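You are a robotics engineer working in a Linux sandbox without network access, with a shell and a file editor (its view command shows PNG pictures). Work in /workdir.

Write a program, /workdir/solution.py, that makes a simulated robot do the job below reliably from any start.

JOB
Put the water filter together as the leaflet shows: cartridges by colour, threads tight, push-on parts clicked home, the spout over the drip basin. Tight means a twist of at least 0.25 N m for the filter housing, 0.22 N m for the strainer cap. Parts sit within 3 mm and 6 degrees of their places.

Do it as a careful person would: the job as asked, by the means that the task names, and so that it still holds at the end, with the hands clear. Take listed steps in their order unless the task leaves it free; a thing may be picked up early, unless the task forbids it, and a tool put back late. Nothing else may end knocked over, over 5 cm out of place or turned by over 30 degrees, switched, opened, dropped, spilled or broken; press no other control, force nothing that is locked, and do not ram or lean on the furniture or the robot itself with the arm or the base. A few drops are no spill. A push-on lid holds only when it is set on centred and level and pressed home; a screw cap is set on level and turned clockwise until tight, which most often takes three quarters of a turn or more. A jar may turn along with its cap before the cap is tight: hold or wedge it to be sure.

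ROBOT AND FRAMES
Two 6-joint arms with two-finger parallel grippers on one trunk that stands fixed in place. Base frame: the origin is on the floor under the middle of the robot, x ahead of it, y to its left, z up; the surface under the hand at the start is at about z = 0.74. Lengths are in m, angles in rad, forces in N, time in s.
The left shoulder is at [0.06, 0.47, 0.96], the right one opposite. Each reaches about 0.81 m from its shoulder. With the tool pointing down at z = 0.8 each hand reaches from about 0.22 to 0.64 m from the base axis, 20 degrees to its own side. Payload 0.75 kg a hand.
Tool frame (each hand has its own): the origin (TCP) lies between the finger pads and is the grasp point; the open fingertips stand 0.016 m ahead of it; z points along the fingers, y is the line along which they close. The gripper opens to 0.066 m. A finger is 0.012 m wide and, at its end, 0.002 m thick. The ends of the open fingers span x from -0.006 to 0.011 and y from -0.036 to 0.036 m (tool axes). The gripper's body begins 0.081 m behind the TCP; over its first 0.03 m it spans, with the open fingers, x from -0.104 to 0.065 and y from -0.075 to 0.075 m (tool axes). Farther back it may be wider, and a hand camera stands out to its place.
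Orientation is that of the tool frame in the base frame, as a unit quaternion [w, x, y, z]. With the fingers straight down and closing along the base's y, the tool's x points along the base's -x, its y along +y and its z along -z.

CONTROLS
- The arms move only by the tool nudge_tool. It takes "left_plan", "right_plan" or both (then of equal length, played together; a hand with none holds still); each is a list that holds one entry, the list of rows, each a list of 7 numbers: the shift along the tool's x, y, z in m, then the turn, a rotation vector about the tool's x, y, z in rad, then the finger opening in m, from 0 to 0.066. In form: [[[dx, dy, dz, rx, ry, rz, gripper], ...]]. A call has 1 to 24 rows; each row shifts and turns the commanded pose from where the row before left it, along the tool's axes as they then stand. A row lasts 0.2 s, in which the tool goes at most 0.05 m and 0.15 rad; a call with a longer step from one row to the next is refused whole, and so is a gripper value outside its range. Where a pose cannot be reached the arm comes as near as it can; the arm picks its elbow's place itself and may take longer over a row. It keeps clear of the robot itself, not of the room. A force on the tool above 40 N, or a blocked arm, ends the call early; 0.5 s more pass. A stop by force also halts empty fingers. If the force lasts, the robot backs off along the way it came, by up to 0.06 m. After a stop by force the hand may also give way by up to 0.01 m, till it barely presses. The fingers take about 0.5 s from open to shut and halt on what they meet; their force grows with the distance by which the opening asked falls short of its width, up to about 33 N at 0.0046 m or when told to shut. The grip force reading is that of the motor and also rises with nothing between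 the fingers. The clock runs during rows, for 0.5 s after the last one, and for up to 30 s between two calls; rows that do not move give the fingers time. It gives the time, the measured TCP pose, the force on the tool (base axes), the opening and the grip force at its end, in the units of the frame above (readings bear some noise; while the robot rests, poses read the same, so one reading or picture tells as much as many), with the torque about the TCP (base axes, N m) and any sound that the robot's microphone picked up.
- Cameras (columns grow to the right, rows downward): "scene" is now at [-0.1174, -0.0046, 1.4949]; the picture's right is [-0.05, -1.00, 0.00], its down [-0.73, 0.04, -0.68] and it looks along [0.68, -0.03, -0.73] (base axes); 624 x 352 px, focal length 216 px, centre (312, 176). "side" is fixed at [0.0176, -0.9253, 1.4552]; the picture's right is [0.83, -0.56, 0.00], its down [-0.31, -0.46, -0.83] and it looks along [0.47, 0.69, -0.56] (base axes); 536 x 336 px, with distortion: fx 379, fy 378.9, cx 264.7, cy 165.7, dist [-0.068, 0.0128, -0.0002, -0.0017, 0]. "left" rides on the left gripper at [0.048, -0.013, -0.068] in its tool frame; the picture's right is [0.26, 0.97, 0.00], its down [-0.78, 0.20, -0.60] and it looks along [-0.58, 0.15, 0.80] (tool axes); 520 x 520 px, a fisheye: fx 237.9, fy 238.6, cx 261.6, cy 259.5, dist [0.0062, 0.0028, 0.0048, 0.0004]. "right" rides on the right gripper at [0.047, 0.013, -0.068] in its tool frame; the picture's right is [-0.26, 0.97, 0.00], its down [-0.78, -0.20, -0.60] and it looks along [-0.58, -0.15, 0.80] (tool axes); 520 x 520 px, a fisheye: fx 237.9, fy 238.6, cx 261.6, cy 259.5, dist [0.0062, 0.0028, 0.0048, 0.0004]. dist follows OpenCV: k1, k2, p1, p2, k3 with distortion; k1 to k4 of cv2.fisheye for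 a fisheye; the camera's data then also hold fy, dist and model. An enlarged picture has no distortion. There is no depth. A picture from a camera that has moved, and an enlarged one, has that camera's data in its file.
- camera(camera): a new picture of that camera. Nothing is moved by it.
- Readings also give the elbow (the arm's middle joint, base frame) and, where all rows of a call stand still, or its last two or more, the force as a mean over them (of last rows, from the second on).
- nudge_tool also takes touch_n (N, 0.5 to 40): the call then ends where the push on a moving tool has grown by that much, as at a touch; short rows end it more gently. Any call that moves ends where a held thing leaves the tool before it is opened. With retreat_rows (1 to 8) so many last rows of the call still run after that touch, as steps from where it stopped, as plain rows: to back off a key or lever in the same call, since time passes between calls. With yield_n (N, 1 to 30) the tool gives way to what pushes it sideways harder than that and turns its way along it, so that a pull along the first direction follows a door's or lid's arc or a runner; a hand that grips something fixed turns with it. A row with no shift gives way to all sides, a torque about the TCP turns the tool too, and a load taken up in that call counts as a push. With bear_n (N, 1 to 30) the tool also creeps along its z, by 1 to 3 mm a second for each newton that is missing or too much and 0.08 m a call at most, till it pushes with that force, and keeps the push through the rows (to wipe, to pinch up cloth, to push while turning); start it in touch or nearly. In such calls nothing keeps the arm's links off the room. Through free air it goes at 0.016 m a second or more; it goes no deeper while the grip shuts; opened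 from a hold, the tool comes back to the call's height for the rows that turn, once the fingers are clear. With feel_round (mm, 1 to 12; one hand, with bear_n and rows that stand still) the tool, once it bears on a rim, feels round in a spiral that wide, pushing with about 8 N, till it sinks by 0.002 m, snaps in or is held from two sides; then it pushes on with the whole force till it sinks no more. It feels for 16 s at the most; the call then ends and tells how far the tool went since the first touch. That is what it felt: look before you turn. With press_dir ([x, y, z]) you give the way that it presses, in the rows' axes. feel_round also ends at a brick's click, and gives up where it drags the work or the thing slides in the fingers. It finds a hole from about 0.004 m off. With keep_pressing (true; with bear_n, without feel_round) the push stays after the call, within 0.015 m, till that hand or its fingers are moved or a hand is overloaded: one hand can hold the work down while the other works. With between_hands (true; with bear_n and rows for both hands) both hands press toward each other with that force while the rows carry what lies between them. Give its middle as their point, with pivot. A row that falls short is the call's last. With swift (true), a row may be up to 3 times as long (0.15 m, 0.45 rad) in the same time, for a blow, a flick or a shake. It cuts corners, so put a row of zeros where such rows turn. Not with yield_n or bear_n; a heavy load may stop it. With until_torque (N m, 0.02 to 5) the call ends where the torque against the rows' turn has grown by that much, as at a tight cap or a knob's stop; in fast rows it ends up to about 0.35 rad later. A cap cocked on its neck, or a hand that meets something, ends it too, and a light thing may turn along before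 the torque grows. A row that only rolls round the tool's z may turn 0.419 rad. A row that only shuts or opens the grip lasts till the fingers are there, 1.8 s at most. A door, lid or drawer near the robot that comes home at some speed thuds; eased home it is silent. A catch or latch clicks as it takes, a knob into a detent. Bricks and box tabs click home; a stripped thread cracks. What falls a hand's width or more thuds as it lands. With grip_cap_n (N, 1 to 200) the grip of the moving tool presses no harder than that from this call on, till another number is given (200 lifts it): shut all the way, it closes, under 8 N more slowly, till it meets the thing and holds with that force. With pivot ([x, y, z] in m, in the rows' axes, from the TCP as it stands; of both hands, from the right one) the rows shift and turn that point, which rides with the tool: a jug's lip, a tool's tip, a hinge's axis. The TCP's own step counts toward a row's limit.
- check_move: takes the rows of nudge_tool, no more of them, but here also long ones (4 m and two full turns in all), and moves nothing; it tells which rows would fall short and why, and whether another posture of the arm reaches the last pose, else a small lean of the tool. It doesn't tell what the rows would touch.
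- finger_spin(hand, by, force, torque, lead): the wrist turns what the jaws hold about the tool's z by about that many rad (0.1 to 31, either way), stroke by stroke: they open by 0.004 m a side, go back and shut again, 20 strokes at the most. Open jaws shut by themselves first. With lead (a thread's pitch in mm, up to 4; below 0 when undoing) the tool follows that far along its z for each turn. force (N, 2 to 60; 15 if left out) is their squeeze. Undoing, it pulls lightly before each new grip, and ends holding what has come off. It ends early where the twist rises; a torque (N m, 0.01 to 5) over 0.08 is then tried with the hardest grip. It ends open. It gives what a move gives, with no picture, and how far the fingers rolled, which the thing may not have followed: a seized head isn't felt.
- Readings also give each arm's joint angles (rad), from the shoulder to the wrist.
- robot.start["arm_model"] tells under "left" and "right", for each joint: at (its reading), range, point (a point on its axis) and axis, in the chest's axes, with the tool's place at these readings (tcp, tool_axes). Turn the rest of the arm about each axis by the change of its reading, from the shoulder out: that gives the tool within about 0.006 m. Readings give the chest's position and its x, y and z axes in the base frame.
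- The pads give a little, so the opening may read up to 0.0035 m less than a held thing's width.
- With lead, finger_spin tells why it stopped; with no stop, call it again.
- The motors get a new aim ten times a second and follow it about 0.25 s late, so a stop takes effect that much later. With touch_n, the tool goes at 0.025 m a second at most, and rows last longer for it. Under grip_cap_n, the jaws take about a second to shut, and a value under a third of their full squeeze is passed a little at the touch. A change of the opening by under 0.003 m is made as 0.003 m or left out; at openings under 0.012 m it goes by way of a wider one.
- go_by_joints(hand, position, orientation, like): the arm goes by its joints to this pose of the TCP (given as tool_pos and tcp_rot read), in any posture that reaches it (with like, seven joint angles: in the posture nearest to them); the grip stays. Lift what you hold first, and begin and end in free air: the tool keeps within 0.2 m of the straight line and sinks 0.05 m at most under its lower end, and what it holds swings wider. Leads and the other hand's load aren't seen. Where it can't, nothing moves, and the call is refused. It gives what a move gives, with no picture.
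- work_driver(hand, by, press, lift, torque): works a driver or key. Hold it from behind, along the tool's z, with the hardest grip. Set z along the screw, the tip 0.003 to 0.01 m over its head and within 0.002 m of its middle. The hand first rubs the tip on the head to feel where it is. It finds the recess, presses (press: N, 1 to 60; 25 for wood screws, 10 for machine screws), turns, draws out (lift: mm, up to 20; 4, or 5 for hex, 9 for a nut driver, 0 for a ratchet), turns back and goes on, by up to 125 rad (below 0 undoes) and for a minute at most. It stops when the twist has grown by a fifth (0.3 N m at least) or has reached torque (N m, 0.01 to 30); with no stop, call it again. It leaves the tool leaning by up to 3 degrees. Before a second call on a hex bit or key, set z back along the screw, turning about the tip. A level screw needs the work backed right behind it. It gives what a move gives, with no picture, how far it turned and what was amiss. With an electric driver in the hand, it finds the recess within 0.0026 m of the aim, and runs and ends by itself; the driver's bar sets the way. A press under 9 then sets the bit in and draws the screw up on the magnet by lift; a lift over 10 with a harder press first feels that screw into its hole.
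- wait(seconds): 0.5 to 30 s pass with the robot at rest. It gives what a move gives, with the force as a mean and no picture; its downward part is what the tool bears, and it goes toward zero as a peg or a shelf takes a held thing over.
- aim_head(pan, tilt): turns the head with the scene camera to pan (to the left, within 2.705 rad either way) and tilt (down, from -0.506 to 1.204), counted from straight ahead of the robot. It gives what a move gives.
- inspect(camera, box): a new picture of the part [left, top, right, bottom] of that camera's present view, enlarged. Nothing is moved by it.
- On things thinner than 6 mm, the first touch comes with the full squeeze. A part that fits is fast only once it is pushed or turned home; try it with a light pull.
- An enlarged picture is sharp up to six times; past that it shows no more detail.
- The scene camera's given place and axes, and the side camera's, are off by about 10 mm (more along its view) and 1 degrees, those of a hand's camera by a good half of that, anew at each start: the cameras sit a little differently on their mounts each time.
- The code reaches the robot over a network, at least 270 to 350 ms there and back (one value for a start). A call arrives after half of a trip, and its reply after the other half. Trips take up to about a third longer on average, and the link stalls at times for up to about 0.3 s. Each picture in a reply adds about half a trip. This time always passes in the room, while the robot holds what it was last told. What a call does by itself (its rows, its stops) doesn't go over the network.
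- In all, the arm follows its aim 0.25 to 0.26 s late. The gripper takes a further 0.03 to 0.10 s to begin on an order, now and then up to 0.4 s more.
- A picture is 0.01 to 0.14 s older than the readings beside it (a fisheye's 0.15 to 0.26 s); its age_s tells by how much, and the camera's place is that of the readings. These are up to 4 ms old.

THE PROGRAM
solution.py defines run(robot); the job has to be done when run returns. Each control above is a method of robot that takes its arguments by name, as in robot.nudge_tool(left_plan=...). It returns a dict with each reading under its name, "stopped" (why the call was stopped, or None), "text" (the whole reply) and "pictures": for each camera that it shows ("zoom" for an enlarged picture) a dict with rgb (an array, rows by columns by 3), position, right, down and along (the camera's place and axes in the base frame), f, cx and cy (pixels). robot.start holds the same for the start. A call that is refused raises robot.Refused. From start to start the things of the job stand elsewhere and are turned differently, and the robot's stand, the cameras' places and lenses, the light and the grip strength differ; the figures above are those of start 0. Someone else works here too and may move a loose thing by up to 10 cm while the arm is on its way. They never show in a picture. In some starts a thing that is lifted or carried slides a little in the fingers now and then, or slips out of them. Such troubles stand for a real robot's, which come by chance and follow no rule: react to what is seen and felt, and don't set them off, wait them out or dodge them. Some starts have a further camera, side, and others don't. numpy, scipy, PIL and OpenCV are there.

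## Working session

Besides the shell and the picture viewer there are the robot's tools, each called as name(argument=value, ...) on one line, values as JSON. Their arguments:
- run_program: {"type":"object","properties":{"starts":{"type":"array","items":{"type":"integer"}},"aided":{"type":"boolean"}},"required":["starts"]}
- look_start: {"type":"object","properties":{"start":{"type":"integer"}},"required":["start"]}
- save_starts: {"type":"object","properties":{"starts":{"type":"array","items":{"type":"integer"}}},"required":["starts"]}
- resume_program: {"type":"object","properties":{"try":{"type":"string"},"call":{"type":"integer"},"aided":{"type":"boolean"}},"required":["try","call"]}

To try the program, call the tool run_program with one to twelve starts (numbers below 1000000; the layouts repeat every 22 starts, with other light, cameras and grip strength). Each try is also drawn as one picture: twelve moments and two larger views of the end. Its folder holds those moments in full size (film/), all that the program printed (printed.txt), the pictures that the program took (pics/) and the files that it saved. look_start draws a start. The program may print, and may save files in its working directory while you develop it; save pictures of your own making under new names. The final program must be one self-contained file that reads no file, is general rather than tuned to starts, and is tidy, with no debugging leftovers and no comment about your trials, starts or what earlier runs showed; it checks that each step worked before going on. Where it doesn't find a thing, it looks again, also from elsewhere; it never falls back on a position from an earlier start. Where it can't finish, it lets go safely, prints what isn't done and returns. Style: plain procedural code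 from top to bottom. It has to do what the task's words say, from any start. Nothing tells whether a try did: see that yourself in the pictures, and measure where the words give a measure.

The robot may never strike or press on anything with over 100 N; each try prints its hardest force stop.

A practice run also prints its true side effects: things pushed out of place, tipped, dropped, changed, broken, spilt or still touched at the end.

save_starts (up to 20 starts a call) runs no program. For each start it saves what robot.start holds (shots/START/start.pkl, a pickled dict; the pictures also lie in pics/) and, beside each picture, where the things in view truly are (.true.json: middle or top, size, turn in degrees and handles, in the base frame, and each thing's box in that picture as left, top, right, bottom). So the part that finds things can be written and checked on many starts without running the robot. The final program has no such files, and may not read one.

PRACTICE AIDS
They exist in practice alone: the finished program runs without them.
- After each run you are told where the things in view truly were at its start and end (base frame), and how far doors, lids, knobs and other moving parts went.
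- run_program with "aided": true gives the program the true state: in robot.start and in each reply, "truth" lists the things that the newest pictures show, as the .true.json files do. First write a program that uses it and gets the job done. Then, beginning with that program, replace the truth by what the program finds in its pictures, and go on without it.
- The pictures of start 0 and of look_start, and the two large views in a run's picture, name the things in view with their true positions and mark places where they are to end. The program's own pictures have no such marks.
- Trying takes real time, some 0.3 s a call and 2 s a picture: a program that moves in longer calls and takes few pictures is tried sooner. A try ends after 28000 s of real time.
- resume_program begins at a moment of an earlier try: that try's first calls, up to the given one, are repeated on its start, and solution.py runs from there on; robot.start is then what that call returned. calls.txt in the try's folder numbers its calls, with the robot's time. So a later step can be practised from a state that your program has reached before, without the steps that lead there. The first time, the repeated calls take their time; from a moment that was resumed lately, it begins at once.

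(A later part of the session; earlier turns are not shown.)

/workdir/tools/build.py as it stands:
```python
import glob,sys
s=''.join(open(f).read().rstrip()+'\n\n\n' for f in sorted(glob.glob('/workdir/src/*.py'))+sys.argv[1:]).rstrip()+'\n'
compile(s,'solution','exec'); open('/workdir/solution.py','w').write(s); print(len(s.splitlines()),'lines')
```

```bash
cd /workdir && cat src/g_plan.py; cat tools/mkresume.sh; cat tools/dev.py | head -60
```

```text
# ---------------------------------------------------------------- planning: postures, grips and ways

ROOM = dict(parts=[], failed=[])
BACK_OFF, LIFT, REGRIP_COST = 0.055, 0.04, 6
LOWEST, HIGHEST = np.array([-2.9, -1.7, 0.52, -2.7, 0.22, -2.9]), np.array([2.9, 1.185, 2.95, 2.7, 2.08, 2.9])
SPARE = np.array([0, 0.025, 0.15, 0.25, 0.1, 0.1])


def leaning(azimuth, lean):
    """The tool's axes when it points down and, by lean, outwards along azimuth."""
    return rot_z(azimuth) @ rot_y(-lean) @ DOWNWARD


def rest_angles(hand):
    return solve_chain(hand, pose([0.27, -0.62 * SIDE[hand], 1.1], leaning(-35 * DEG * SIDE[hand], 0)))


def strain(angles, lenient=False):
    """How awkward postures are; infinite where the arm cannot take them. Plans keep a margin that a lenient check gives up."""
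    _, _, elbow, forearm, wrist, roll = np.moveaxis(angles, -1, 0)
    fine = ((angles > LOWEST - lenient * SPARE) & (angles < HIGHEST + lenient * SPARE)).all(-1)
    cost = (np.maximum(1 - elbow, 0) / 0.35) ** 2 + (np.maximum(0.55 - wrist, 0) / 0.22) ** 2 + (forearm / 1.8) ** 2 + (roll / 2.8) ** 4
    return np.where(fine, cost, np.inf)


def within_reach(hand, T):
    """Angles for pose T, drawn in towards the shoulder and stood more upright as far as it takes."""
    inward = unit((shoulder(hand) - T[:3, 3]) * [1, 1, 0])
    tried = [(shift + 0.12 * share, pose(T[:3, 3] + shift * inward, turn(share * turn_vector(turn_onto(T[:3, 2], -UP))) @ T[:3, :3]))
             for shift in np.arange(-0.06, 0.4, 0.01) for share in (0, 0.25, 0.5, 1)]
    angles = angles_for(hand, np.array([T for _, T in tried]))
    return angles[np.argmin(np.array([abs(change) for change, _ in tried]) + 0.01 * strain(angles))]


def loose_parts(kind=None):
    return [part for part in ROOM["parts"] if kind in (None, part["kind"]) and not part["on"] and part["kind"] not in FIXTURES]


def shape_of(part):
    return moved(part["T"], SHAPES[part["kind"]])


def whereabouts(part):
    """Where a part is or, if it has gone missing, where it last was; None if it was never seen."""
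    return part["last"] if part["T"] is None else part["T"]


def stand_of(kind):
    return next((part for part in ROOM["parts"] if part["kind"] == STAND.get(kind) and part["T"] is not None), None)


def rests_on(stand, part):
    if stand is None or STAND.get(part["kind"]) != stand["kind"] or whereabouts(part) is None:
        return False
    return any(np.linalg.norm((whereabouts(stand) @ T - whereabouts(part))[:3, 3]) < 0.012 for T in ON_STAND[part["kind"]])


def surroundings(*left_out):
    """The solids of everything on the table, but for some parts and what the hands hold."""
    held = [arm["holds"] for arm in ARMS.values()]
    parts = [part for part in ROOM["parts"] if part["T"] is not None and not any(part is other for other in [*left_out, *held])]
    return TRUNK + moved(ROOM["base"], BASE) + [solid for part in parts for solid in shape_of(part)]


def clearance(tools, balls, solids, floor=TABLE_TOP):
    """For each of a stack of poses, how far the balls that ride with it stay from the solids and the table."""
    points = apply(tools, balls[:, :3])
    flat = points.reshape(-1, 3)
    gap = flat[:, 2] - floor
    for s in solids:
        near = np.flatnonzero(np.sum((flat - s["T"][:3, 3]) ** 2, 1) < (bulk(s) + 0.075) ** 2)
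        gap[near] = np.minimum(gap[near], distance_to([s], flat[near]))
    return (gap.reshape(points.shape[:2]) - balls[:, 3]).min(1)


def part_balls(kind, T=np.eye(4)):
    """Points on a part's surface, as balls of no size."""
    return np.pad(apply(T, surface_points(kind)), ((0, 0), (0, 1)))


def opening_for(width):
    return min(width + 0.018, WIDE_OPEN)


@functools.cache
def grips(kind):
    """All ways to grip a part: the tool's poses in the part's frame, the widths, and what each is good for."""
    found, own = [], [] if kind == "ring" else SHAPES[kind]
    for middle, closing, width, depth, use in grip_lines(kind):
        across = unit(UP - closing[2] * closing) if closing[2] < 0.9 else np.eye(3)[0]
        for sign in (1, -1)[:1 + (len(spins(kind)) == 1)]:
            axes = np.stack([np.cross(sign * closing, -across), sign * closing, -across], 1)
            leans = np.arange(-180, 180, 7.5) * DEG
            to_low_corner = np.clip(leans / (15 * DEG), -1, 1)[:, None] * [0.003 * (kind == "ring"), 0, 0]
            tools = pose(middle, axes @ rot_y(leans)) @ pose([-FINGER_X, 0, -depth] + to_low_corner)
            balls = hand_balls(opening_for(width))
            room = np.min([clearance(tools @ pose([0, 0, -back]), balls, own, -1) for back in (0, 0.015, 0.03, BACK_OFF)], 0)
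            body = np.min([clearance(tools @ pose([0, 0, -back]), balls[20:], own, -1) for back in (0, 0.03, BACK_OFF)], 0)
            found += [(T, width, use) for T in tools[(room > 0.003) & (body > (0.012 if kind == "spout" else 0))]]
    return [np.array(column) for column in zip(*found)]


def tool_costs(hand, tools, width, solids, rise, lenient=False):
    """What it costs to have the tool at each of these poses, to lift it by rise and to back it off with open fingers.

    Poses like one that has already failed in this step cost more, so that another way is tried.
    """
    cost, margin = np.full(len(tools), np.inf), -0.003 if lenient else 0.002
    some = (tools[:, 2, 2] < -0.1) & (abs(tools[:, 2, 1]) < 0.87)
    cost[some] = sum(share * strain(angles_for(hand, T), lenient) for share, T in
                     ((1, tools[some]), (0.3, tools[some] @ pose([0, 0, -BACK_OFF])), (0.5, shifted(tools[some], rise * UP))))
    some = np.isfinite(cost)
    if some.any():
        at, balls = tools[some], hand_balls(opening_for(width))
        tips = clearance(at, balls[:8], solids)
        body = np.min([clearance(at, balls[8:], solids), clearance(shifted(at, rise / 2 * UP), balls, solids)]
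                      + [clearance(at @ pose([0, 0, -back]), balls, solids) for back in (BACK_OFF / 2, BACK_OFF)], 0)
        lean = np.arccos(np.minimum(-at[:, 2, 2], 1))
        cost[some] += (lean / (45 * DEG)) ** 3 + 6 * at[:, 2, 1] ** 2 + 2 * np.maximum(at[:, 2, 0], 0) ** 0.5
        cost[some] += np.where((tips > margin - 0.0055) & (body > margin), (np.maximum(0.016 - body, 0) / 0.008) ** 2, np.inf)
    for off in [inv(T) @ tools for T in ROOM["failed"]]:
        cost += 3 * np.exp(-np.sum(off[:, :3, 3] ** 2, 1) / 0.03 ** 2 - 2 * (4 - np.trace(off, axis1=1, axis2=2)))
    return cost


def grip_costs(hand, kind, T, solids, wanted, rise=LIFT):
    """What each of the wanted grips costs with the part at T, at its best spin; and the tool's pose for it."""
    tools, widths, _ = grips(kind)
    tools = T @ pose(R=rot_z(spins(kind))) @ tools[:, None]
    cost = np.full(tools.shape[:2], np.inf)
    for width in np.unique(widths[wanted]):
        some = wanted & (widths == width)
        cost[some] = tool_costs(hand, tools[some].reshape(-1, 4, 4), width, solids, rise).reshape(some.sum(), -1)
    return cost.min(1), tools[np.arange(len(cost)), cost.argmin(1)]


def take_costs(part, solids):
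    """What each grip on a part costs each hand where the part is, and the tool's poses for them.

    A ring that lies askew on something pops out of a grip across it, so that one is rather taken by its wall.
    """
    kind, uses = part["kind"], grips(part["kind"])[2]
    cost, tools = map(np.array, zip(*[grip_costs(hand, kind, part["T"], solids, uses != TURNING, lift_for(part)) for hand in SIDE]))
    return cost + (kind == "ring") * np.where(uses == MOVING, 4, 16 * (part["T"][2, 2] < np.cos(6 * DEG))), tools


def seat_of(part):
    return ROOM["base"] @ part["seat"]


def seatings(part):
    """The poses in which a part may be put on, each with its cost: spout and elbow can be swivelled once they are on."""
    yaws = dict(spout=(30, 60, 90, 120), elbow=(0, -45, 45, 90)).get(part["kind"], (0,))
    return [(seat_of(part) @ pose(R=rot_z(yaw * DEG)), (2.5 + abs(yaw) / 45) * (yaw != 0)) for yaw in yaws]


def headroom(part):
    """How high over its seat a part is brought in."""
    return HEADROOM.get(part["kind"], part["sink"] + 0.03)


def lift_for(part):
    """How far a part is lifted when it is taken: right off its seat if it is on there."""
    on_seat = "seat" in part and np.linalg.norm((part["T"] - seat_of(part))[:2, 3]) < 0.02
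    return max(headroom(part), LIFT) if on_seat else LIFT


def upright(T):
    return T[2, 2] > 0.9


def resting_places(kind, lying, solids):
    """Free places where a part can be set down between two grips, standing or lying."""
    ways = [T[:3, :3] for T in ways_to_rest(kind, lying)[::(6 if kind == "spout" else 3) if lying else 2]]
    count = 1 if lying else 8 if len(ways) == 1 else 3
    places = []
    for R in ways:
        spots = shifted(on_table(kind, R), grid_of(np.arange(0.24, 0.6, 0.03), np.arange(-0.42, 0.43, 0.03)))
        free = clearance(spots, part_balls(kind), solids, -1)
        worth = np.minimum(free, 0.06) - 0.1 * np.hypot(spots[:, 0, 3] - 0.36, spots[:, 1, 3])
        chosen = []
        for k in np.argsort(-worth):
            if free[k] > 0.02 and len(chosen) < count and all(np.linalg.norm(spots[k, :3, 3] - T[:3, 3]) > 0.07 for T in chosen):
                chosen.append(spots[k])
        places += chosen
    return places


def places_for(part, solids):
    """Free places for a part: standing, and also lying if it lies now or can't stand."""
    standing = resting_places(part["kind"], False, solids)
    return standing + ([] if standing and upright(part["T"]) else resting_places(part["kind"], True, solids))


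def mounting_costs(kind):
    """What each grip costs for putting a part on: parts pivot in a slanting grip.

    The spout also pivots in a grip across its bend, and hides its seat from a camera that is on top of the hand.
    """
    tools = grips(kind)[0]
    slant, across = np.arccos(np.clip(-tools[:, 2, 2], -1, 1)) / DEG, np.arcsin(np.minimum(abs(tools[:, 1, 1]), 1)) / DEG
    if kind == "spout":
        return (np.maximum(slant - 53, 0) / 6) ** 2 + (np.maximum(across - 20, 0) / 15) ** 2 + 16 * (tools[:, 2, 0] > 0)
    return (np.maximum(slant - 45, 0) / 6) ** 2


def plan_grip(part):
    """The next move of a part: the hand, the tool's pose, the grip's width, where to set it down (None: on its seat), the cost."""
    kind, solids = part["kind"], surroundings(part)
    if kind == "ring" and stand_of(kind) is not None:
        solids = solids + moved(stand_of(kind)["T"], RIB_ENDS)
    _, widths, uses = grips(kind)
    here, tools = take_costs(part, solids)
    if np.isinf(here.min()):
        return None
    onward = np.min([[grip_costs(hand, kind, T, solids, uses == MOUNTING, headroom(part))[0] + extra for hand in SIDE]
                     for T, extra in seatings(part)], 0) + mounting_costs(kind)
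    via, places = np.full(onward.shape, -1), []
    if (here + onward).min() > (100 if kind == "spout" and upright(part["T"]) else REGRIP_COST + 1):
        places = places_for(part, solids)
        useful = np.isfinite(here).any(0) | (uses == MOUNTING) | (uses == MOVING) & (kind == "elbow")
        there = np.array([[grip_costs(hand, kind, T, solids, useful)[0] for hand in SIDE] for T in places])
        for _ in range(2 if places else 0):
            through = there + (there + onward).min((1, 2), keepdims=True) + REGRIP_COST
            via = np.where(through.min(0) < onward, through.argmin(0), via)
            onward = np.minimum(onward, through.min(0))
    best = np.unravel_index(np.argmin(here + onward), here.shape)
    if np.isinf(here[best] + onward[best]):
        return None
    return list(SIDE)[best[0]], tools[best], widths[best[1]], places[via[best]] if via[best] >= 0 else None, (here + onward)[best]


def way_clearance(hand, path, solids):
    """How far the hand, what it holds and the forearm stay from everything along a path of angles."""
    arm = ARMS[hand]
    balls = hand_balls(max(arm["gap"], arm["opening"]))
    if arm["holds"] is not None:
        balls = np.vstack([balls, part_balls(arm["holds"]["kind"], arm["grip"])])
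    joints = chain(hand, path)[1] + arm["faults"][12:15]
    forearm = pose(joints[:, 3], np.eye(3)), pose((joints[:, 3] + joints[:, 2]) / 2, np.eye(3))
    return np.min([clearance(true_pose(hand, path), balls, solids)]
                  + [clearance(T, np.array([[0, 0, 0, 0.045]]), solids) for T in forearm], 0)


def plan_way(hand, goal):
    """Joint angles to pass on the way to the angles goal: straight there if that is clear, else over the top."""
    start, solids = ARMS[hand]["angles"], surroundings()
    ends = true_pose(hand, np.array([start, goal]))
    ways = [[start, goal]]
    for height in (0.86, 0.92, 0.98, 1.05, 1.12):
        for inward in (0, 0.1):
            over = [within_reach(hand, shifted(T, max(height - T[2, 3], 0) * UP + inward * unit((shoulder(hand) - T[:3, 3]) * [1, 1, 0])))
                    for T in ends]
            ways += [[start, over[0], goal], [start, over[1], goal], [start, *over, goal]]
    at_ends = np.minimum(way_clearance(hand, np.array([start, goal]), solids), 0.03)
    best = (-np.inf, None)
    for way in ways:
        path = np.vstack([np.linspace(a, b, int(abs(b - a).max() / 0.06) + 8) for a, b in zip(way, way[1:])])
        places = true_pose(hand, path)[:, :3, 3]
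        wanted = np.min([np.minimum(end + 0.3 * np.linalg.norm(places - T[:3, 3], axis=1), 0.03) for end, T in zip(at_ends, ends)], 0)
        short = (way_clearance(hand, path, solids) - wanted).min()
        if short > -0.002:
            return way
        best = max(best, (short, way), key=lambda option: option[0])
    return best[1]


def travel(robot, hand, angles):
    """Takes the hand to these angles, clear of everything; the other arm makes way first.

    Over many calls the commanded pose drifts from the noted aim; where the arm shows that, the aim is set anew.
    """
    for other in ARMS:
        if other != hand:
            park(robot, other)
    arm, way = ARMS[hand], plan_way(hand, angles)
    pace, bias = 1.0 if arm["holds"] is None else 0.8, arm["bias"]
    reply = follow(robot, hand, np.vstack([joint_line(hand, a, b, pace) for a, b in zip(way, way[1:]) if abs(b - a).max() > 1e-4]))
    if not reply["stopped"] and abs(arm["angles"] - angles + bias).max() > 0.035:
        settle_aim(robot, hand, angles - lag(hand, angles, 0))


def park(robot, hand):
    if abs(ARMS[hand]["angles"] - rest_angles(hand)).max() < 0.1:
        return
    way = plan_way(hand, rest_angles(hand))
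    follow(robot, hand, np.vstack([joint_line(hand, a, b) for a, b in zip(way, way[1:])]), rest=0)
    settle_aim(robot, hand, rest_angles(hand))
#!/bin/bash
# mkresume.sh RUN_START CK FIRST LAST [extra python]
cat > /workdir/exp/resume.py <<F
def _run(robot):
    restore(robot, '/workdir/runs/${1/_/_start}/ck_$2.pkl'); note_readings(robot.start); DEV['fits'] = True
    $5
    steps = list(ORDER[$3:$4]); work_through(robot, steps); finish_up(robot); say('left', [s[0] for s in steps])
F
cd /workdir; python3 tools/build.py exp/devlog.py exp/trace.py exp/resume.py
import glob,pickle,sys,os,json
_src=''.join(open(f).read()+'\n' for f in sorted(glob.glob('/workdir/src/*.py')))
exec(compile(_src,'built','exec'),globals())
np.set_printoptions(precision=4,suppress=True,linewidth=200)
def load_pic(path):
    path=path.replace('.png','').replace('.json','')
    p=json.load(open(path+'.json'))
    for k in('position','right','down','along'): p[k]=np.array(p[k])
    p['rgb']=cv2.imread(path+'.png')[:,:,::-1].copy()
    return p
def overlay(view,solids,others=(),scale=2,gain=1.3,crop=False,img=None,col=(0,255,0)):
    im=cv2.resize(np.uint8(np.clip(view['image']*gain,0,255)),None,fx=scale,fy=scale,interpolation=cv2.INTER_CUBIC) if img is None else img
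    e=visible_edges(view,solids,list(others))
    for p,s in zip(e['pixels'],e['step']):
        q=(p+0.5)*scale-0.5
        cv2.circle(im,(int(round(q[0]*16)),int(round(q[1]*16))),12,col if not np.isnan(s[0]) else (255,0,255),-1,cv2.LINE_AA,4)
    if crop and len(e['pixels']):
        lo=np.maximum((e['pixels'].min(0)-15)*scale,0).astype(int); hi=((e['pixels'].max(0)+15)*scale).astype(int)
        im=im[lo[1]:hi[1],lo[0]:hi[0]]
    return im
def sheet(ims,out,cols=3,size=None):
    if size: ims=[cv2.resize(i,None,fx=size/max(i.shape[:2]),fy=size/max(i.shape[:2]),interpolation=cv2.INTER_AREA) for i in ims]
    h=max(i.shape[0] for i in ims); w=max(i.shape[1] for i in ims); rows=(len(ims)+cols-1)//cols
    W=np.zeros((h*rows,w*cols,3),np.uint8)
    for k,i in enumerate(ims): W[(k//cols)*h:(k//cols)*h+i.shape[0],(k%cols)*w:(k%cols)*w+i.shape[1]]=i
    cv2.imwrite(out,W[:,:,::-1])
def folder(r): return '/workdir/runs/'+r.replace('_','_start')
_FC={}
def load_fits(r):
    if r not in _FC:
        _FC.clear(); _FC[r]=[]; f=open(folder(r)+'/fits.pkl','rb')
        while True:
            try: _FC[r].append(pickle.load(f))
            except Exception: break
    return _FC[r]
def load_fit(r,k):
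    F=dict(load_fits(r)[k]); F['views']=[dict(make_view(load_pic(pic_of(r,v['tag'].split('_')[0]))),**v) for v in F['views']]; return F
def load_ck(r,n):
    arms,room,_,heard=pickle.load(open(folder(r)+'/ck_%d.pkl'%n,'rb')); ARMS.update(arms); ROOM.update(room); HEARD.update(heard)
sys.path.insert(0,'/workdir/tools'); from picmap import pic_of
def survey_view(r,first):
    """the mosaic of a survey whose first tile is this call; needs ROOM['scene_error']"""
    return classify(mosaic([scene_view(load_pic(pic_of(r,first+k))) for k in range(6)]))
```

```bash
cd /workdir && cat exp/devlog.py | head -90; cat exp/trace.py | head -70; sed -n 1,45p runs/033_start198/log.txt | cut -c1-190
```

```text
# ---- development only: logging
import pickle, time, os, traceback
np.set_printoptions(precision=4, suppress=True, linewidth=220)
CALLS, DEV = [], {}
LOG = open('log.txt', 'w', buffering=1)
FITLOG = open('fitlog.txt', 'w', buffering=1)
FITFILE = open('fits.pkl', 'wb')
def say(*a): print(*a, file=LOG)
class Logged:
    def __init__(self, robot):
        self.robot, self.start, self.Refused, self.n, self.clock = robot, robot.start, robot.Refused, 0, 0
        self.truth = robot.start.get('truth')
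    def __getattr__(self, name):
        f = getattr(self.robot, name)
        def call(**kw):
            try: r = f(**kw)
            except self.Refused as e:
                say('   [%d]' % self.n, name, 'REFUSED', str(e)[:200]); raise
            self.n += 1
            if r.get('truth') is not None: self.truth = r['truth']
            if 'clock' in r: self.clock = r['clock']
            for c, p in (r.get('pictures') or {}).items(): p['tag'] = '%03d_%s' % (self.n, c)
            CALLS.append(dict(n=self.n, name=name, kw=kw, reply={k: v for k, v in r.items() if k != 'pictures'}, aim={h: ARMS[h].get('aim') for h in ARMS}, way={h: ARMS[h]['way'].copy() for h in ARMS}))
            stop = str(r.get('stopped') or '')
            if (stop and 'torque grew' not in stop) or r.get('heard') or 'out of reach' in r.get('text', ''):
                say('   [%d]' % self.n, name, 'stopped=%s' % stop[:90] if stop else '', 'heard=%s' % r.get('heard') if r.get('heard') else '', 'OUT OF REACH' if 'out of reach' in r.get('text', '') else '')
            return r
        return call
def dump(name='calls.pkl', what=None):
    pickle.dump(CALLS if what is None else what, open(name, 'wb'))
_make_view = make_view
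def make_view(picture): return dict(_make_view(picture), tag=picture.get('tag'))
_fit = fit
def fit(views, solids, others, centre, freedom, reach=12, rounds=3):
    r = _fit(views, solids, others, centre, freedom, reach, rounds)
    DEV['lastfit'] = r
    if 'tool' in views[0] and DEV.get('fits'):
        k = DEV['k'] = DEV.get('k', -1) + 1
        import sys
        pickle.dump(dict(n=DEV['robot'].n, views=[{a: b for a, b in v.items() if a not in ('image', 'fits', 'usable')} for v in views], solids=solids, others=others, centre=centre, freedom=freedom, reach=reach, result=r), FITFILE); FITFILE.flush()
        print('fit %d call %d %s/%s: %d solids share %.2f n %.0f' % (k, DEV['robot'].n, sys._getframe(2).f_code.co_name, sys._getframe(1).f_code.co_name, len(solids), r[1], r[2]), 'move', mm(apply(r[0], centre) - centre), np.round(turn_vector(r[0][:3, :3]) / DEG, 1), file=FITLOG)
    return r
def mm(v): return np.round(np.asarray(v) * 1e3, 1)
def checkpoint(robot):
    slim = lambda lens: {k: v for k, v in lens.items() if k not in ('fits', 'image')}
    dump('ck_%d.pkl' % robot.n, ({h: dict(a, lens=slim(a['lens'])) for h, a in ARMS.items()}, dict(ROOM, scene_lens=slim(ROOM['scene_lens'])), robot.n, HEARD)); dump()
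def restore(robot, path):
    arms, room, robot.n, heard = pickle.load(open(path, 'rb')); ARMS.update(arms); ROOM.update(room); HEARD.update(heard)
NAMES={'seal ring':'ring','sediment cartridge':'sediment','carbon cartridge':'carbon','membrane cartridge':'membrane','gauze strainer':'gauze','drip basin':'basin','drip grid':'grid','filter housing':'housing','strainer cap':'cap','inlet elbow':'elbow','tap knob':'knob','swan-neck spout':'spout'}
# ---- development only: tracing of the steps
LOWERLOG = open('lowerlog.txt', 'w', buffering=1)
def tru(kind, T):
    robot = DEV['robot']
    if not robot.truth or T is None: return ''
    c = [t for t in robot.truth if NAMES.get(t['name']) == kind]
    if not c: return 'true?'
    t = min(c, key=lambda t: np.linalg.norm(np.array(t['centre']) - T[:3, 3]))
    return 'true %d %d %d t%d y%d' % (*np.round(np.array(t['centre']) * 1e3), t['tilt'], t['yaw'])
def fm(v, k=1e3, f='%.1f'): return '(' + ' '.join(f % x for x in np.ravel(v) * k) + ')'
def at_(T): return 'None' if T is None else fm(T[:3, 3], f='%.0f') + ('' if T[2, 2] > 0.995 else 't%d' % (np.arccos(T[2, 2]) / DEG))
def traced(name, before=None):
    def deco(after):
        f = globals()[name]
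        def g(*a, **kw):
            b = before(*a, **kw) if before else None
            t0 = time.process_time(); r = f(*a, **kw); DEV['dt'] = time.process_time() - t0; DEV['b'] = b
            try: line = after(r, *a, **kw)
            except Exception: line = traceback.format_exc()
            if line is not None: say('[%d %ds] %s %s' % (DEV['robot'].n, DEV['robot'].clock, name, line))
            return r
        globals()[name] = g
    return deco
def ori(hand, T): return '%d/%d' % (np.arccos(-T[2, 2]) / DEG, wrap(heading(T[:3, 2]) - heading(T[:3, 3] - shoulder(hand))) / DEG)
@traced('find_base')
def _(r, robot): return '%s %s %.1f' % (r, at_(ROOM.get('base')), heading(ROOM['base'][:3, 0]) / DEG if r else 0)
@traced('learn_arm')
def _(r, robot, h):
    arm = ARMS[h]; DEV['fits'] = h == 'right'
    return '%s %s n%d off %s stand %s' % (h, r, len(arm['sightings']), fm(arm['faults'][:6], 1 / DEG), fm(arm['faults'][12:15]))
@traced('survey', lambda robot: [p['T'] for p in ROOM['parts']])
def _(r, robot): return '%.0fs ' % DEV['dt'] + ' '.join('%s%s' % (p['kind'], at_(p['T'])) for p, T in zip(ROOM['parts'], DEV['b']) if p['T'] is None or (T is not None and p['T'] is not T) or (T is None and DEV.get('fits')))
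@traced('find_again')
def _(r, robot, part): return '%s %s' % (part['kind'], at_(part['T']))
@traced('plan_grip')
def _(r, part): return part['kind'] + ' ' + at_(part['T']) + (' NONE' if r is None else ' %s w%d %s via %s c%.1f' % (r[0], r[2] * 1e3, ori(r[0], r[1]), None if r[3] is None else at_(r[3]), r[4])) + (' %.0fs' % DEV['dt'] if DEV['dt'] > 5 else '')
@traced('shift_part', lambda robot, part, *a: part['T'])
def _(r, robot, part, *a): return '%s %s %s -> %s' % (r, part['kind'], at_(DEV['b']), at_(part['T']))
@traced('plan_drawing')
def _(r, part, solids): DEV['drawing'] = 'NONE' if r is None else '%s %s w%d %s' % (r[0], ori(r[0], r[1]), r[2] * 1e3, fm(r[3][:2], f='%.0f'))
@traced('draw', lambda robot, part: (part['T'], tru(part['kind'], part['T'])))
def _(r, robot, part): return '%s %s %s %s -> %s %s' % (part['kind'], DEV['drawing'], at_(DEV['b'][0]), DEV['b'][1], at_(part['T']), tru(part['kind'], DEV['b'][0]))
@traced('locate', lambda robot, hand, part: part['T'])
def _(r, robot, hand, part): return None if r and np.linalg.norm((part['T'] - DEV['b'])[:3, 3]) < 0.008 else '%s %s -> %s' % (r, at_(DEV['b']), at_(part['T']))
@traced('take')
def _(r, robot, hand, part, at, width): return '%s gap %.1f %s' % (r, ARMS[hand]['gap'] * 1e3, tru(part['kind'], at)) if not r or abs(ARMS[hand]['gap'] - width + 0.002) > 0.003 else None
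@traced('still_held', lambda robot, hand: ARMS[hand]['holds'])
def _(r, robot, hand): return 'LOST' if DEV['b'] is not None and not r else None
@traced('slide')
def _(r, robot, hand, *goals, **kw): return None if r else 'HELD BACK %s' % fm((tool(hand) - goals[-1])[:3, 3])
@traced('see_grip', lambda hand, views: ARMS[hand]['grip'])
def _(r, hand, views):
    d = difference(ARMS[hand]['grip'], DEV['b'])
    if np.linalg.norm(d[:3]) > 0.0025 or np.linalg.norm(d[3:]) > 3 * DEG: return '%s%s' % (fm(d[:3]), fm(d[3:], 1 / DEG))
@traced('see_base', lambda hand, views: ROOM['base'])
def _(r, hand, views):
    if r is DEV['b']: return 'HIDDEN'
    d = difference(r, DEV['b'])
    if np.linalg.norm(d[:3]) > 0.005 or abs(d[5]) > 1.5 * DEG: return '%s %s' % (fm(d[:3]), fm(d[3:], 1 / DEG))
@traced('line_up', lambda robot, *a: robot.n)
def _(r, robot, hand, seat, *a):
    DEV['lined'] = '%s c%d' % (ori(hand, tool(hand)), robot.n - DEV['b'])
    if r is not None:
        part = ARMS[hand]['holds']; nominal = r @ inv(seat) @ part['seat']
        DEV['hover'] = (part, true_at(part['kind'], r), level_axes(hand, r), (nominal - held_pose(hand))[:3, 3])
    return 'NONE' if r is None else None
def true_at(kind, T):
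    c = [np.array(t['centre']) for t in DEV['robot'].truth or [] if NAMES.get(t['name']) == kind]
    return min(c, key=lambda p: np.linalg.norm(p - T[:3, 3])) if c else None
_still_to_go = still_to_go
[7 12s] find_base True (565 -29 774) -1.3
[13 12s] survey 44s 
[30 82s] learn_arm left True n8 off (-0.8 -0.3 0.5 -0.4 -0.1 0.3) stand (15.2 -0.0 -0.0)
[49 126s] learn_arm right True n8 off (-1.1 0.3 -0.3 0.0 0.8 -3.7) stand (-2.0 -3.0 1.1)
[51 138s] get_ready True =====
[51 138s] plan_grip ring (361 -349 758) right w58 0/78 via (300 -120 742) c9.1 8s
[51 138s] plan_grip ring (361 -427 758) right w58 0/92 via (300 -120 742) c9.1 8s
[51 138s] plan_grip ring (361 -271 759) right w58 0/70 via (300 -120 742) c9.1 8s
[51 138s] plan_grip ring (361 -427 758) right w58 0/92 via (300 -120 742) c9.1 8s
[58 183s] take True gap 27.4 true 363 -426 797 t0 y-89
[69 204s] put_down (298 -122 742)
[69 204s] plan_grip ring (298 -122 742) left w58 22/-1 via None c2.5
[82 234s] push 4 F (-2 7 6) moved (0.0 0.0 0.0)
[84 240s] take True gap 27.0 true 295 -118 782 t1 y-58
[95 259s] lower 22/-1 c3 -0.4 of 15 (-0.1 4.3 24.0)(-3.1 0.6 16.4)(0.8 -0.7 -0.4) 
[100 265s] seated True (0.5 -0.9 -0.2) t0.0 turn -60 true 559 64 776 t0 y-29 bias (-0.9 0.1 -0.0)
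[100 265s] mount_part ring True =====
[100 265s] plan_grip ring (363 -351 758) right w58 30/126 via None c3.7
[100 265s] plan_grip ring (363 -273 759) right w58 30/-61 via None c3.4
[100 265s] plan_grip ring (363 -273 759) right w58 30/-61 via None c3.4
[112 297s] take True gap 27.4 true 361 -265 800 t0 y-88
[127 322s] lower 30/-1 c6 1.8 of 15 (0.3 2.6 24.5)(-0.8 0.6 19.1)(0.7 -0.2 1.8) 
[132 327s] seated True (0.9 1.0 -0.1) t0.0 turn -70 true 560 -19 776 t0 y-17 bias (-0.5 0.2 -0.5)
[132 327s] mount_part ring True =====
[132 327s] plan_grip ring (361 -353 758) right w58 15/-61 via None c1.8
[140 346s] take True gap 28.1 true 363 -345 798 t1 y-90
[152 367s] lower 15/2 c3 1.1 of 15 (-0.2 4.8 20.5)(0.1 -1.3 18.8)(0.7 -0.7 1.1) 
[157 372s] seated True (0.7 -0.3 -0.6) t0.0 turn -80 true 559 -106 776 t0 y-13 bias (2.0 1.2 -0.5)
[157 372s] mount_part ring True =====
[157 372s] shift_part False housing (817 420 769)t90 -> (817 420 769)t90
[171 405s] locate True (791 422 769)t90 -> (784 432 768)t90
[171 405s] draw housing left 45/13 w0 (-40 0) (817 420 769)t90 true 801 436 769 t90 y69 -> (784 432 768)t90 true 770 445 769 t90 y162
[171 405s] shift_part False housing (784 432 768)t90 -> (784 432 768)t90
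[184 429s] draw housing left 37/-2 w0 (-40 0) (784 432 768)t90 true 770 445 769 t90 y162 -> (760 437 768)t90 true 745 449 768 t90 y168
[184 429s] shift_part False knob (694 -147 751) -> (694 -147 751)
[199 463s] locate True (691 -171 752) -> (688 -187 752)
[199 463s] draw knob right 45/18 w48 (-7 -39) (694 -147 751) true 690 -135 751 t0 y136 -> (688 -187 752) true 683 -174 751 t0 y136
[199 463s] plan_grip sediment (479 279 784) left w35 22/-34 via None c1.0
[220 509s] lower 22/-2 c6 -0.0 of 20 (-1.4 4.1 35.1)(-1.5 -0.3 26.1)(1.1 -0.2 -0.0) 
[225 514s] seated True (0.6 -0.4 -0.7) t0.5 turn -20 true 559 65 833 t0 y-145 bias (0.3 0.3 0.1)
[225 514s] mount_part sediment True =====
[225 514s] plan_grip carbon (563 425 783) left w36 44/-94 via None c3.7
[247 563s] lower 44/23 c6 0.1 of 20 (-0.9 3.8 33.6)(-2.4 0.8 24.3)(1.1 -0.2 0.1) 
[252 568s] seated True (0.4 -0.5 -0.5) t1.0 turn -80 true 559 -21 833 t0 y53 bias (-0.4 0.3 0.6)
[252 568s] mount_part carbon True =====
```

```bash
cd /workdir && grep -n "def meet_arms" -A22 src/e_arm.py; grep -n "def set_opening" -A14 src/e_arm.py; grep -n "def note_readings" -A22 src/e_arm.py; grep -n "def slide" -A50 src/e_arm.py
```

```text
129:def meet_arms(robot):
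130-    for hand in SIDE:
131-        ARMS[hand] = dict(faults=FAULT_USUAL, sightings=[], way=np.zeros(6), bias=np.zeros(6), opening=WIDE_OPEN, holds=None, slipped=False)
132-    note_readings(robot.start)
133-    for hand, arm in ARMS.items():
134-        arm["aim"] = arm["angles"].copy()
135-        arm["lens"] = make_view(robot.start["pictures"][hand])
136-        arm["told_mount"] = arm["mount"] = inv(arm["read"]) @ arm["lens"]["T"]
137-
138-
139-def lag(hand, angles, way):
140-    """How far the joints come to rest from their aim: they droop, and friction holds them back on their way."""
141-    load = loads(hand, angles)
142-    return DROOP * load - way * (PLAY + PLAY_PER_LOAD * abs(load))
143-
144-
145-def send(robot, hand, aims, **options):
146-    """Commands the joint angles aims, one row for each (more where the step is too long), and notes the readings."""
147-    arm, rows = ARMS[hand], []
148-    before = chain(hand, arm["aim"])[0]
149-    for T in chain(hand, np.array(aims))[0]:
150-        step = inv(before) @ T
151-        turned = turn_vector(step[:3, :3])
264:def set_opening(robot, hand, opening, **options):
265-    ARMS[hand]["opening"] = float(np.clip(opening, 0, WIDE_OPEN))
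266-    send(robot, hand, [ARMS[hand]["aim"]] * 2, **options)
267-
268-
269-def joint_line(hand, start, end, pace=1.0):
270-    """Angles from start to end, one for each row, setting off and arriving gently."""
271-    poses = chain(hand, np.linspace(start, end, 9))[0]
272-    steps = inv(poses[:-1]) @ poses[1:]
273-    shifts, turns = np.linalg.norm([steps[:, :3, 3], turn_vector(steps[:, :3, :3])], axis=2)
274-    rows = 8 * max(shifts.max() / 0.042, turns.max() / 0.12, abs(end - start).max() / 1.2) / pace
275-    speed = np.minimum(1, np.minimum(np.arange(1, int(rows) + 4), np.arange(int(rows) + 3, 0, -1)) / 2.5)
276-    return start + (end - start) * (np.cumsum(speed) / speed.sum())[:, None]
277-
278-
110:def note_readings(reply):
111-    HEARD["clock"] = reply["clock"]
112-    HEARD["clicks"] += any(word in str(reply.get("heard")) for word in ("snap", "click"))
113-    for hand, arm in ARMS.items():
114-        arm["read"] = quaternion_pose(reply[hand + "_tool_pos"], reply[hand + "_tcp_rot"])
115-        told = np.delete(reply[hand + "_joint angles"], 2) * [SIDE[hand], 1, 1, SIDE[hand], 1, SIDE[hand]]
116-        arm["angles"] = told + joint_step(hand, told, arm["read"])
117-        arm["gap"] = reply[hand + "_finger_gap"]
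118-        arm["wrench"] = np.append(reply.get(hand + "_mean force", reply[hand + "_ft_force"]), reply[hand + "_torque"])
119-
120-
121-def joint_step(hand, angles, T):
122-    """The small change of the angles that brings the chain's tool to T."""
123-    now = chain(hand, angles)[0]
124-    scale = np.array([1, 1, 1, 0.15, 0.15, 0.15])
125-    J = jacobian(hand, angles, now[:3, 3]) * scale[:, None]
126-    return np.linalg.solve(J.T @ J + 1e-4 * np.eye(6), J.T @ (difference(T, now) * scale))
127-
128-
129-def meet_arms(robot):
130-    for hand in SIDE:
131-        ARMS[hand] = dict(faults=FAULT_USUAL, sightings=[], way=np.zeros(6), bias=np.zeros(6), opening=WIDE_OPEN, holds=None, slipped=False)
132-    note_readings(robot.start)
286:def slide(robot, hand, *goals, stride=0.012):
287-    """Moves the tool straight to each of the goals. Where something holds it back it eases off, and the result is False."""
288-    path = np.vstack([angles_for(hand, straight_line(a, b, stride)) for a, b in zip((tool(hand), *goals), goals)])
289-    path = path[~np.isnan(path).any(1)]
290-    if not len(path) or follow(robot, hand, path)["stopped"]:
291-        return False
292-    if np.linalg.norm((tool(hand) - true_pose(hand, path[-1]))[:3, 3]) > 0.012:
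293-        ARMS[hand]["bias"] = np.zeros(6)
294-        ease(robot, hand)
295-        return False
296-    return True
297-
298-
299-# ---------------------------------------------------------------- the hands' cameras
300-
301-
302-def hand_view(hand, picture):
303-    view = make_view(picture)
304-    read = view["T"] @ inv(ARMS[hand]["told_mount"])
305-    view["angles"] = ARMS[hand]["angles"] + joint_step(hand, ARMS[hand]["angles"], read)
306-    view["tool"] = true_pose(hand, view["angles"])
307-    view["T"] = view["tool"] @ mount(hand)
308-    return view
309-
310-
311-def look(robot, hand):
312-    return hand_view(hand, robot.camera(camera=hand)["pictures"][hand])
313-
314-
315-def look_closely(robot, hand, points):
316-    """An enlarged picture from a hand's camera that shows these points."""
317-    pixels = project(dict(ARMS[hand]["lens"], T=tool(hand) @ mount(hand)), points)
318-    low, high = pixels.min(0), pixels.max(0)
319-    half = np.clip((high - low).max() / 2 + 12, 105, 150)
320-    middle = np.clip((low + high) / 2, half + 1, 519 - half)
321-    reply = robot.inspect(camera=hand, box=np.append(middle - half, middle + half).tolist())
322-    return hand_view(hand, reply["pictures"]["zoom"])
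323-
324-
```

```bash
cd /workdir && sed -n 70,130p exp/trace.py | cut -c1-220; for d in runs/027_* runs/028_* runs/031_* runs/033_*; do awk -v d=$(basename $d) '/plan_grip sediment|shift_part|draw /{exit} /take /{g=$0} /LOST|seated False|find_again|heard=/{print d, $0}' $d/log.txt | cut -c1-150; done | head -60; echo; for d in runs/027_* runs/028_* runs/031_* runs/033_*; do awk '/plan_grip sediment|shift_part|draw /{exit} /take True/{printf "%s ", $6}' $d/log.txt; echo -n "| "; done; grep -l "grip_cap_n" exp/*.py
```

```text
_still_to_go = still_to_go
def still_to_go(hand, T):
    r = _still_to_go(hand, T); DEV.setdefault('togo', []).append(r); return r
@traced('lower', lambda robot, hand, T: (DEV.update(togo=[]), ARMS[hand]['holds'])[1])
def _(r, robot, hand, T):
    part, g = DEV['b'], DEV['togo']
    print(robot.n, part['kind'], hand, DEV['lined'], '%.1f' % (r * 1e3), *[fm(x) for x in g], file=LOWERLOG)
    return '%s %.1f of %.0f %s %s' % (DEV['lined'], r * 1e3, part['sink'] * 1e3, ''.join(fm(x) for x in g[:2] + g[2:][-1:]), tru(part['kind'], T) if r > 0.003 else '')
@traced('seated')
def _(r, robot, hand, part, *a):
    hover, now = DEV.pop('hover', [None]), true_at(part['kind'], seat_of(part))
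    bias = ' bias %s' % fm(np.vstack([hover[2], UP]) @ (now - hover[1] - hover[3])) if r and hover[0] is part and now is not None and hover[1] is not None else ''
    return '%s %s %s%s' % (r, None if part['T'] is None else fm((part['T'] - seat_of(part))[:3, 3]) + ' t%.1f turn %.0f' % (np.arccos(min(part['T'][2, 2], 1)) / DEG, turn_left(part) / DEG), tru(part['kind'], seat_of(part
@traced('widest_swing')
def _(r, part, angle): return 'NONE' if r is None else '%s w%d n%d %s..%s' % (r[0], r[1] * 1e3, len(r[2]) - 1, ori(r[0], ROOM['base'] @ r[2][0]), ori(r[0], ROOM['base'] @ r[2][-1]))
@traced('pressing_pose')
def _(r, part): return 'NONE' if r is None else r[0] + ' ' + ori(r[0], ROOM['base'] @ r[1])
@traced('push')
def _(r, robot, hand, point, force):
    c = CALLS[-2]['reply']; return '%d F %s moved %s' % (force, fm(c[hand + '_ft_force'], 1, '%.0f'), fm(np.array(c[hand + '_tool_pos']) - CALLS[-3]['reply'].get(hand + '_tool_pos', 0)))
@traced('stroke')
def _(r, robot, hand, *a):
    c = [c for c in CALLS[-3:] if 'until_torque' in c['kw']][-1]['reply']
    DEV.setdefault('strokes', []).append('%d%s:%d' % (r[0] / DEG, '!' * bool(r[1]), 100 * c[hand + '_torque'][2]))
@traced('screwed_down')
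def _(r, robot, hand, part): return '%.1f after %s base %s %.1f %s' % (r * 1e3, ' '.join(DEV.pop('strokes', [])), fm((ROOM['base'] - ROOM['home'])[:2, 3]), heading((inv(ROOM['home']) @ ROOM['base'])[:3, 0]) / DEG, tru(pa
@traced('screw_tight')
def _(r, robot, part): return None if r else 'FAILED ' + ' '.join(DEV.pop('strokes', []))
@traced('press_home')
def _(r, robot, part): return '%s %s' % (r, tru(part['kind'], seat_of(part)))
@traced('put_down', lambda robot, hand, place=None: ARMS[hand]['holds'])
def _(r, robot, hand, place=None): return at_(DEV['b']['T'])
@traced('mount_part')
def _(r, robot, part): checkpoint(robot); return '%s %s =====' % (part['kind'], r)
@traced('get_ready')
def _(r, robot): checkpoint(robot); return '%s =====' % r
_run = run
def run(robot):
    robot = DEV['robot'] = Logged(robot)
    try: _run(robot)
    except Exception: say(traceback.format_exc()); print('CRASH', traceback.format_exc()[-600:])
    finally: FITFILE.close(); say('end [%d] %ds cpu %d' % (robot.n, robot.clock, time.process_time())); dump()
PATIENCE = 3800
@traced('undone_steps')
def _(r, robot): return '%s %s' % ([s[0] for s in r], ' '.join(fm((p['T'] - seat_of(p))[:3, 3]) for p in ROOM['parts'] if p['kind'] in ('basin', 'grid')))

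@traced('see_turn', lambda hand, views, part, w: turn_left(part))
def _(r, hand, views, part, w): return '%.0f -> %.0f %s' % (DEV['b'] / DEG, turn_left(part) / DEG, tru(part['kind'], seat_of(part)))
027_start140 [122 294s] still_held LOST
027_start140 [131 303s] find_again ring (565 43 776)
027_start140 [147 346s] still_held LOST
027_start140 [155 351s] find_again ring (390 -443 755)
027_start145 [180 379s] seated False (2.4 1.9 8.9) t19.1 turn -71 true 561 -103 785 t19 y-18
027_start145 [183 383s] seated False (2.5 2.0 8.9) t18.8 turn -71 true 561 -103 785 t19 y-18
027_start145 [198 411s] still_held LOST
027_start145 [206 417s] find_again ring (554 -107 774)
027_start147 [109 279s] still_held LOST
027_start147 [117 285s] find_again ring (493 -303 754)
028_start134 [62 156s] find_again ring (483 -348 756)
028_start146 [88 230s] still_held LOST
028_start146 [97 238s] find_again ring (567 156 775)
028_start149 [62 170s] still_held LOST
028_start149 [70 176s] find_again ring (483 -287 759)t17
028_start149 [82 219s] still_held LOST
028_start149 [91 227s] find_again ring (485 -290 759)t17
028_start149 [103 262s] still_held LOST
028_start149 [111 269s] find_again ring (547 -225 741)
028_start149 [178 413s] still_held LOST
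028_start149 [186 418s] find_again ring (484 -256 780)t23
028_start149 [196 435s] find_again ring (485 -257 778)t23
028_start149 [210 465s] find_again ring (512 -269 745)t14
028_start149 [222 498s] still_held LOST
028_start149 [230 504s] find_again ring (486 -263 777)t23
028_start149 [247 551s] still_held LOST
028_start149 [255 557s] find_again ring (512 -286 746)t17
028_start149 [266 587s] still_held LOST
028_start149 [274 592s] find_again ring (482 -267 783)t18
028_start149 [289 647s] still_held LOST
028_start149 [299 659s] find_again ring (451 -350 754)
028_start149    [313] nudge_tool stopped=stopped in row 19 (right hand): the held thing left the tool; the commanded pose is now th heard=thud 
028_start149 [315 715s] still_held LOST
028_start149 [323 721s] find_again ring (572 -226 741)
028_start149 [374 820s] still_held LOST
028_start149 [382 825s] find_again ring (490 -267 777)t13
028_start149 [398 860s] still_held LOST
028_start149 [406 866s] find_again ring (496 -271 771)t12
028_start149 [423 901s] still_held LOST
028_start149 [431 907s] find_again ring (499 -272 768)t12
028_start149 [445 940s] still_held LOST
028_start149 [453 946s] find_again ring (495 -270 773)t12
028_start149 [467 978s] still_held LOST
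028_start149 [475 984s] find_again ring (517 -281 745)t10
028_start149 [486 1013s] still_held LOST
028_start149 [494 1018s] find_again ring (493 -271 772)t13
028_start149 [508 1051s] still_held LOST
028_start149 [516 1056s] find_again ring (492 -270 774)t13
028_start149 [532 1092s] still_held LOST
028_start149 [540 1098s] find_again ring (495 -272 770)t12
028_start149 [555 1132s] still_held LOST
028_start149 [563 1137s] find_again ring (491 -270 775)t13
028_start149 [580 1174s] still_held LOST
028_start149 [588 1179s] find_again ring (494 -270 774)t12
028_start149 [604 1214s] still_held LOST
028_start153 [135 311s] still_held LOST
028_start153 [144 321s] find_again ring (552 33 776)
031_start154 [90 246s] still_held LOST
031_start154 [99 255s] find_again ring (576 60 776)
031_start158 [129 326s] find_again ring (452 -482 759)

exp/e4.py
exp/sol_027.py
```

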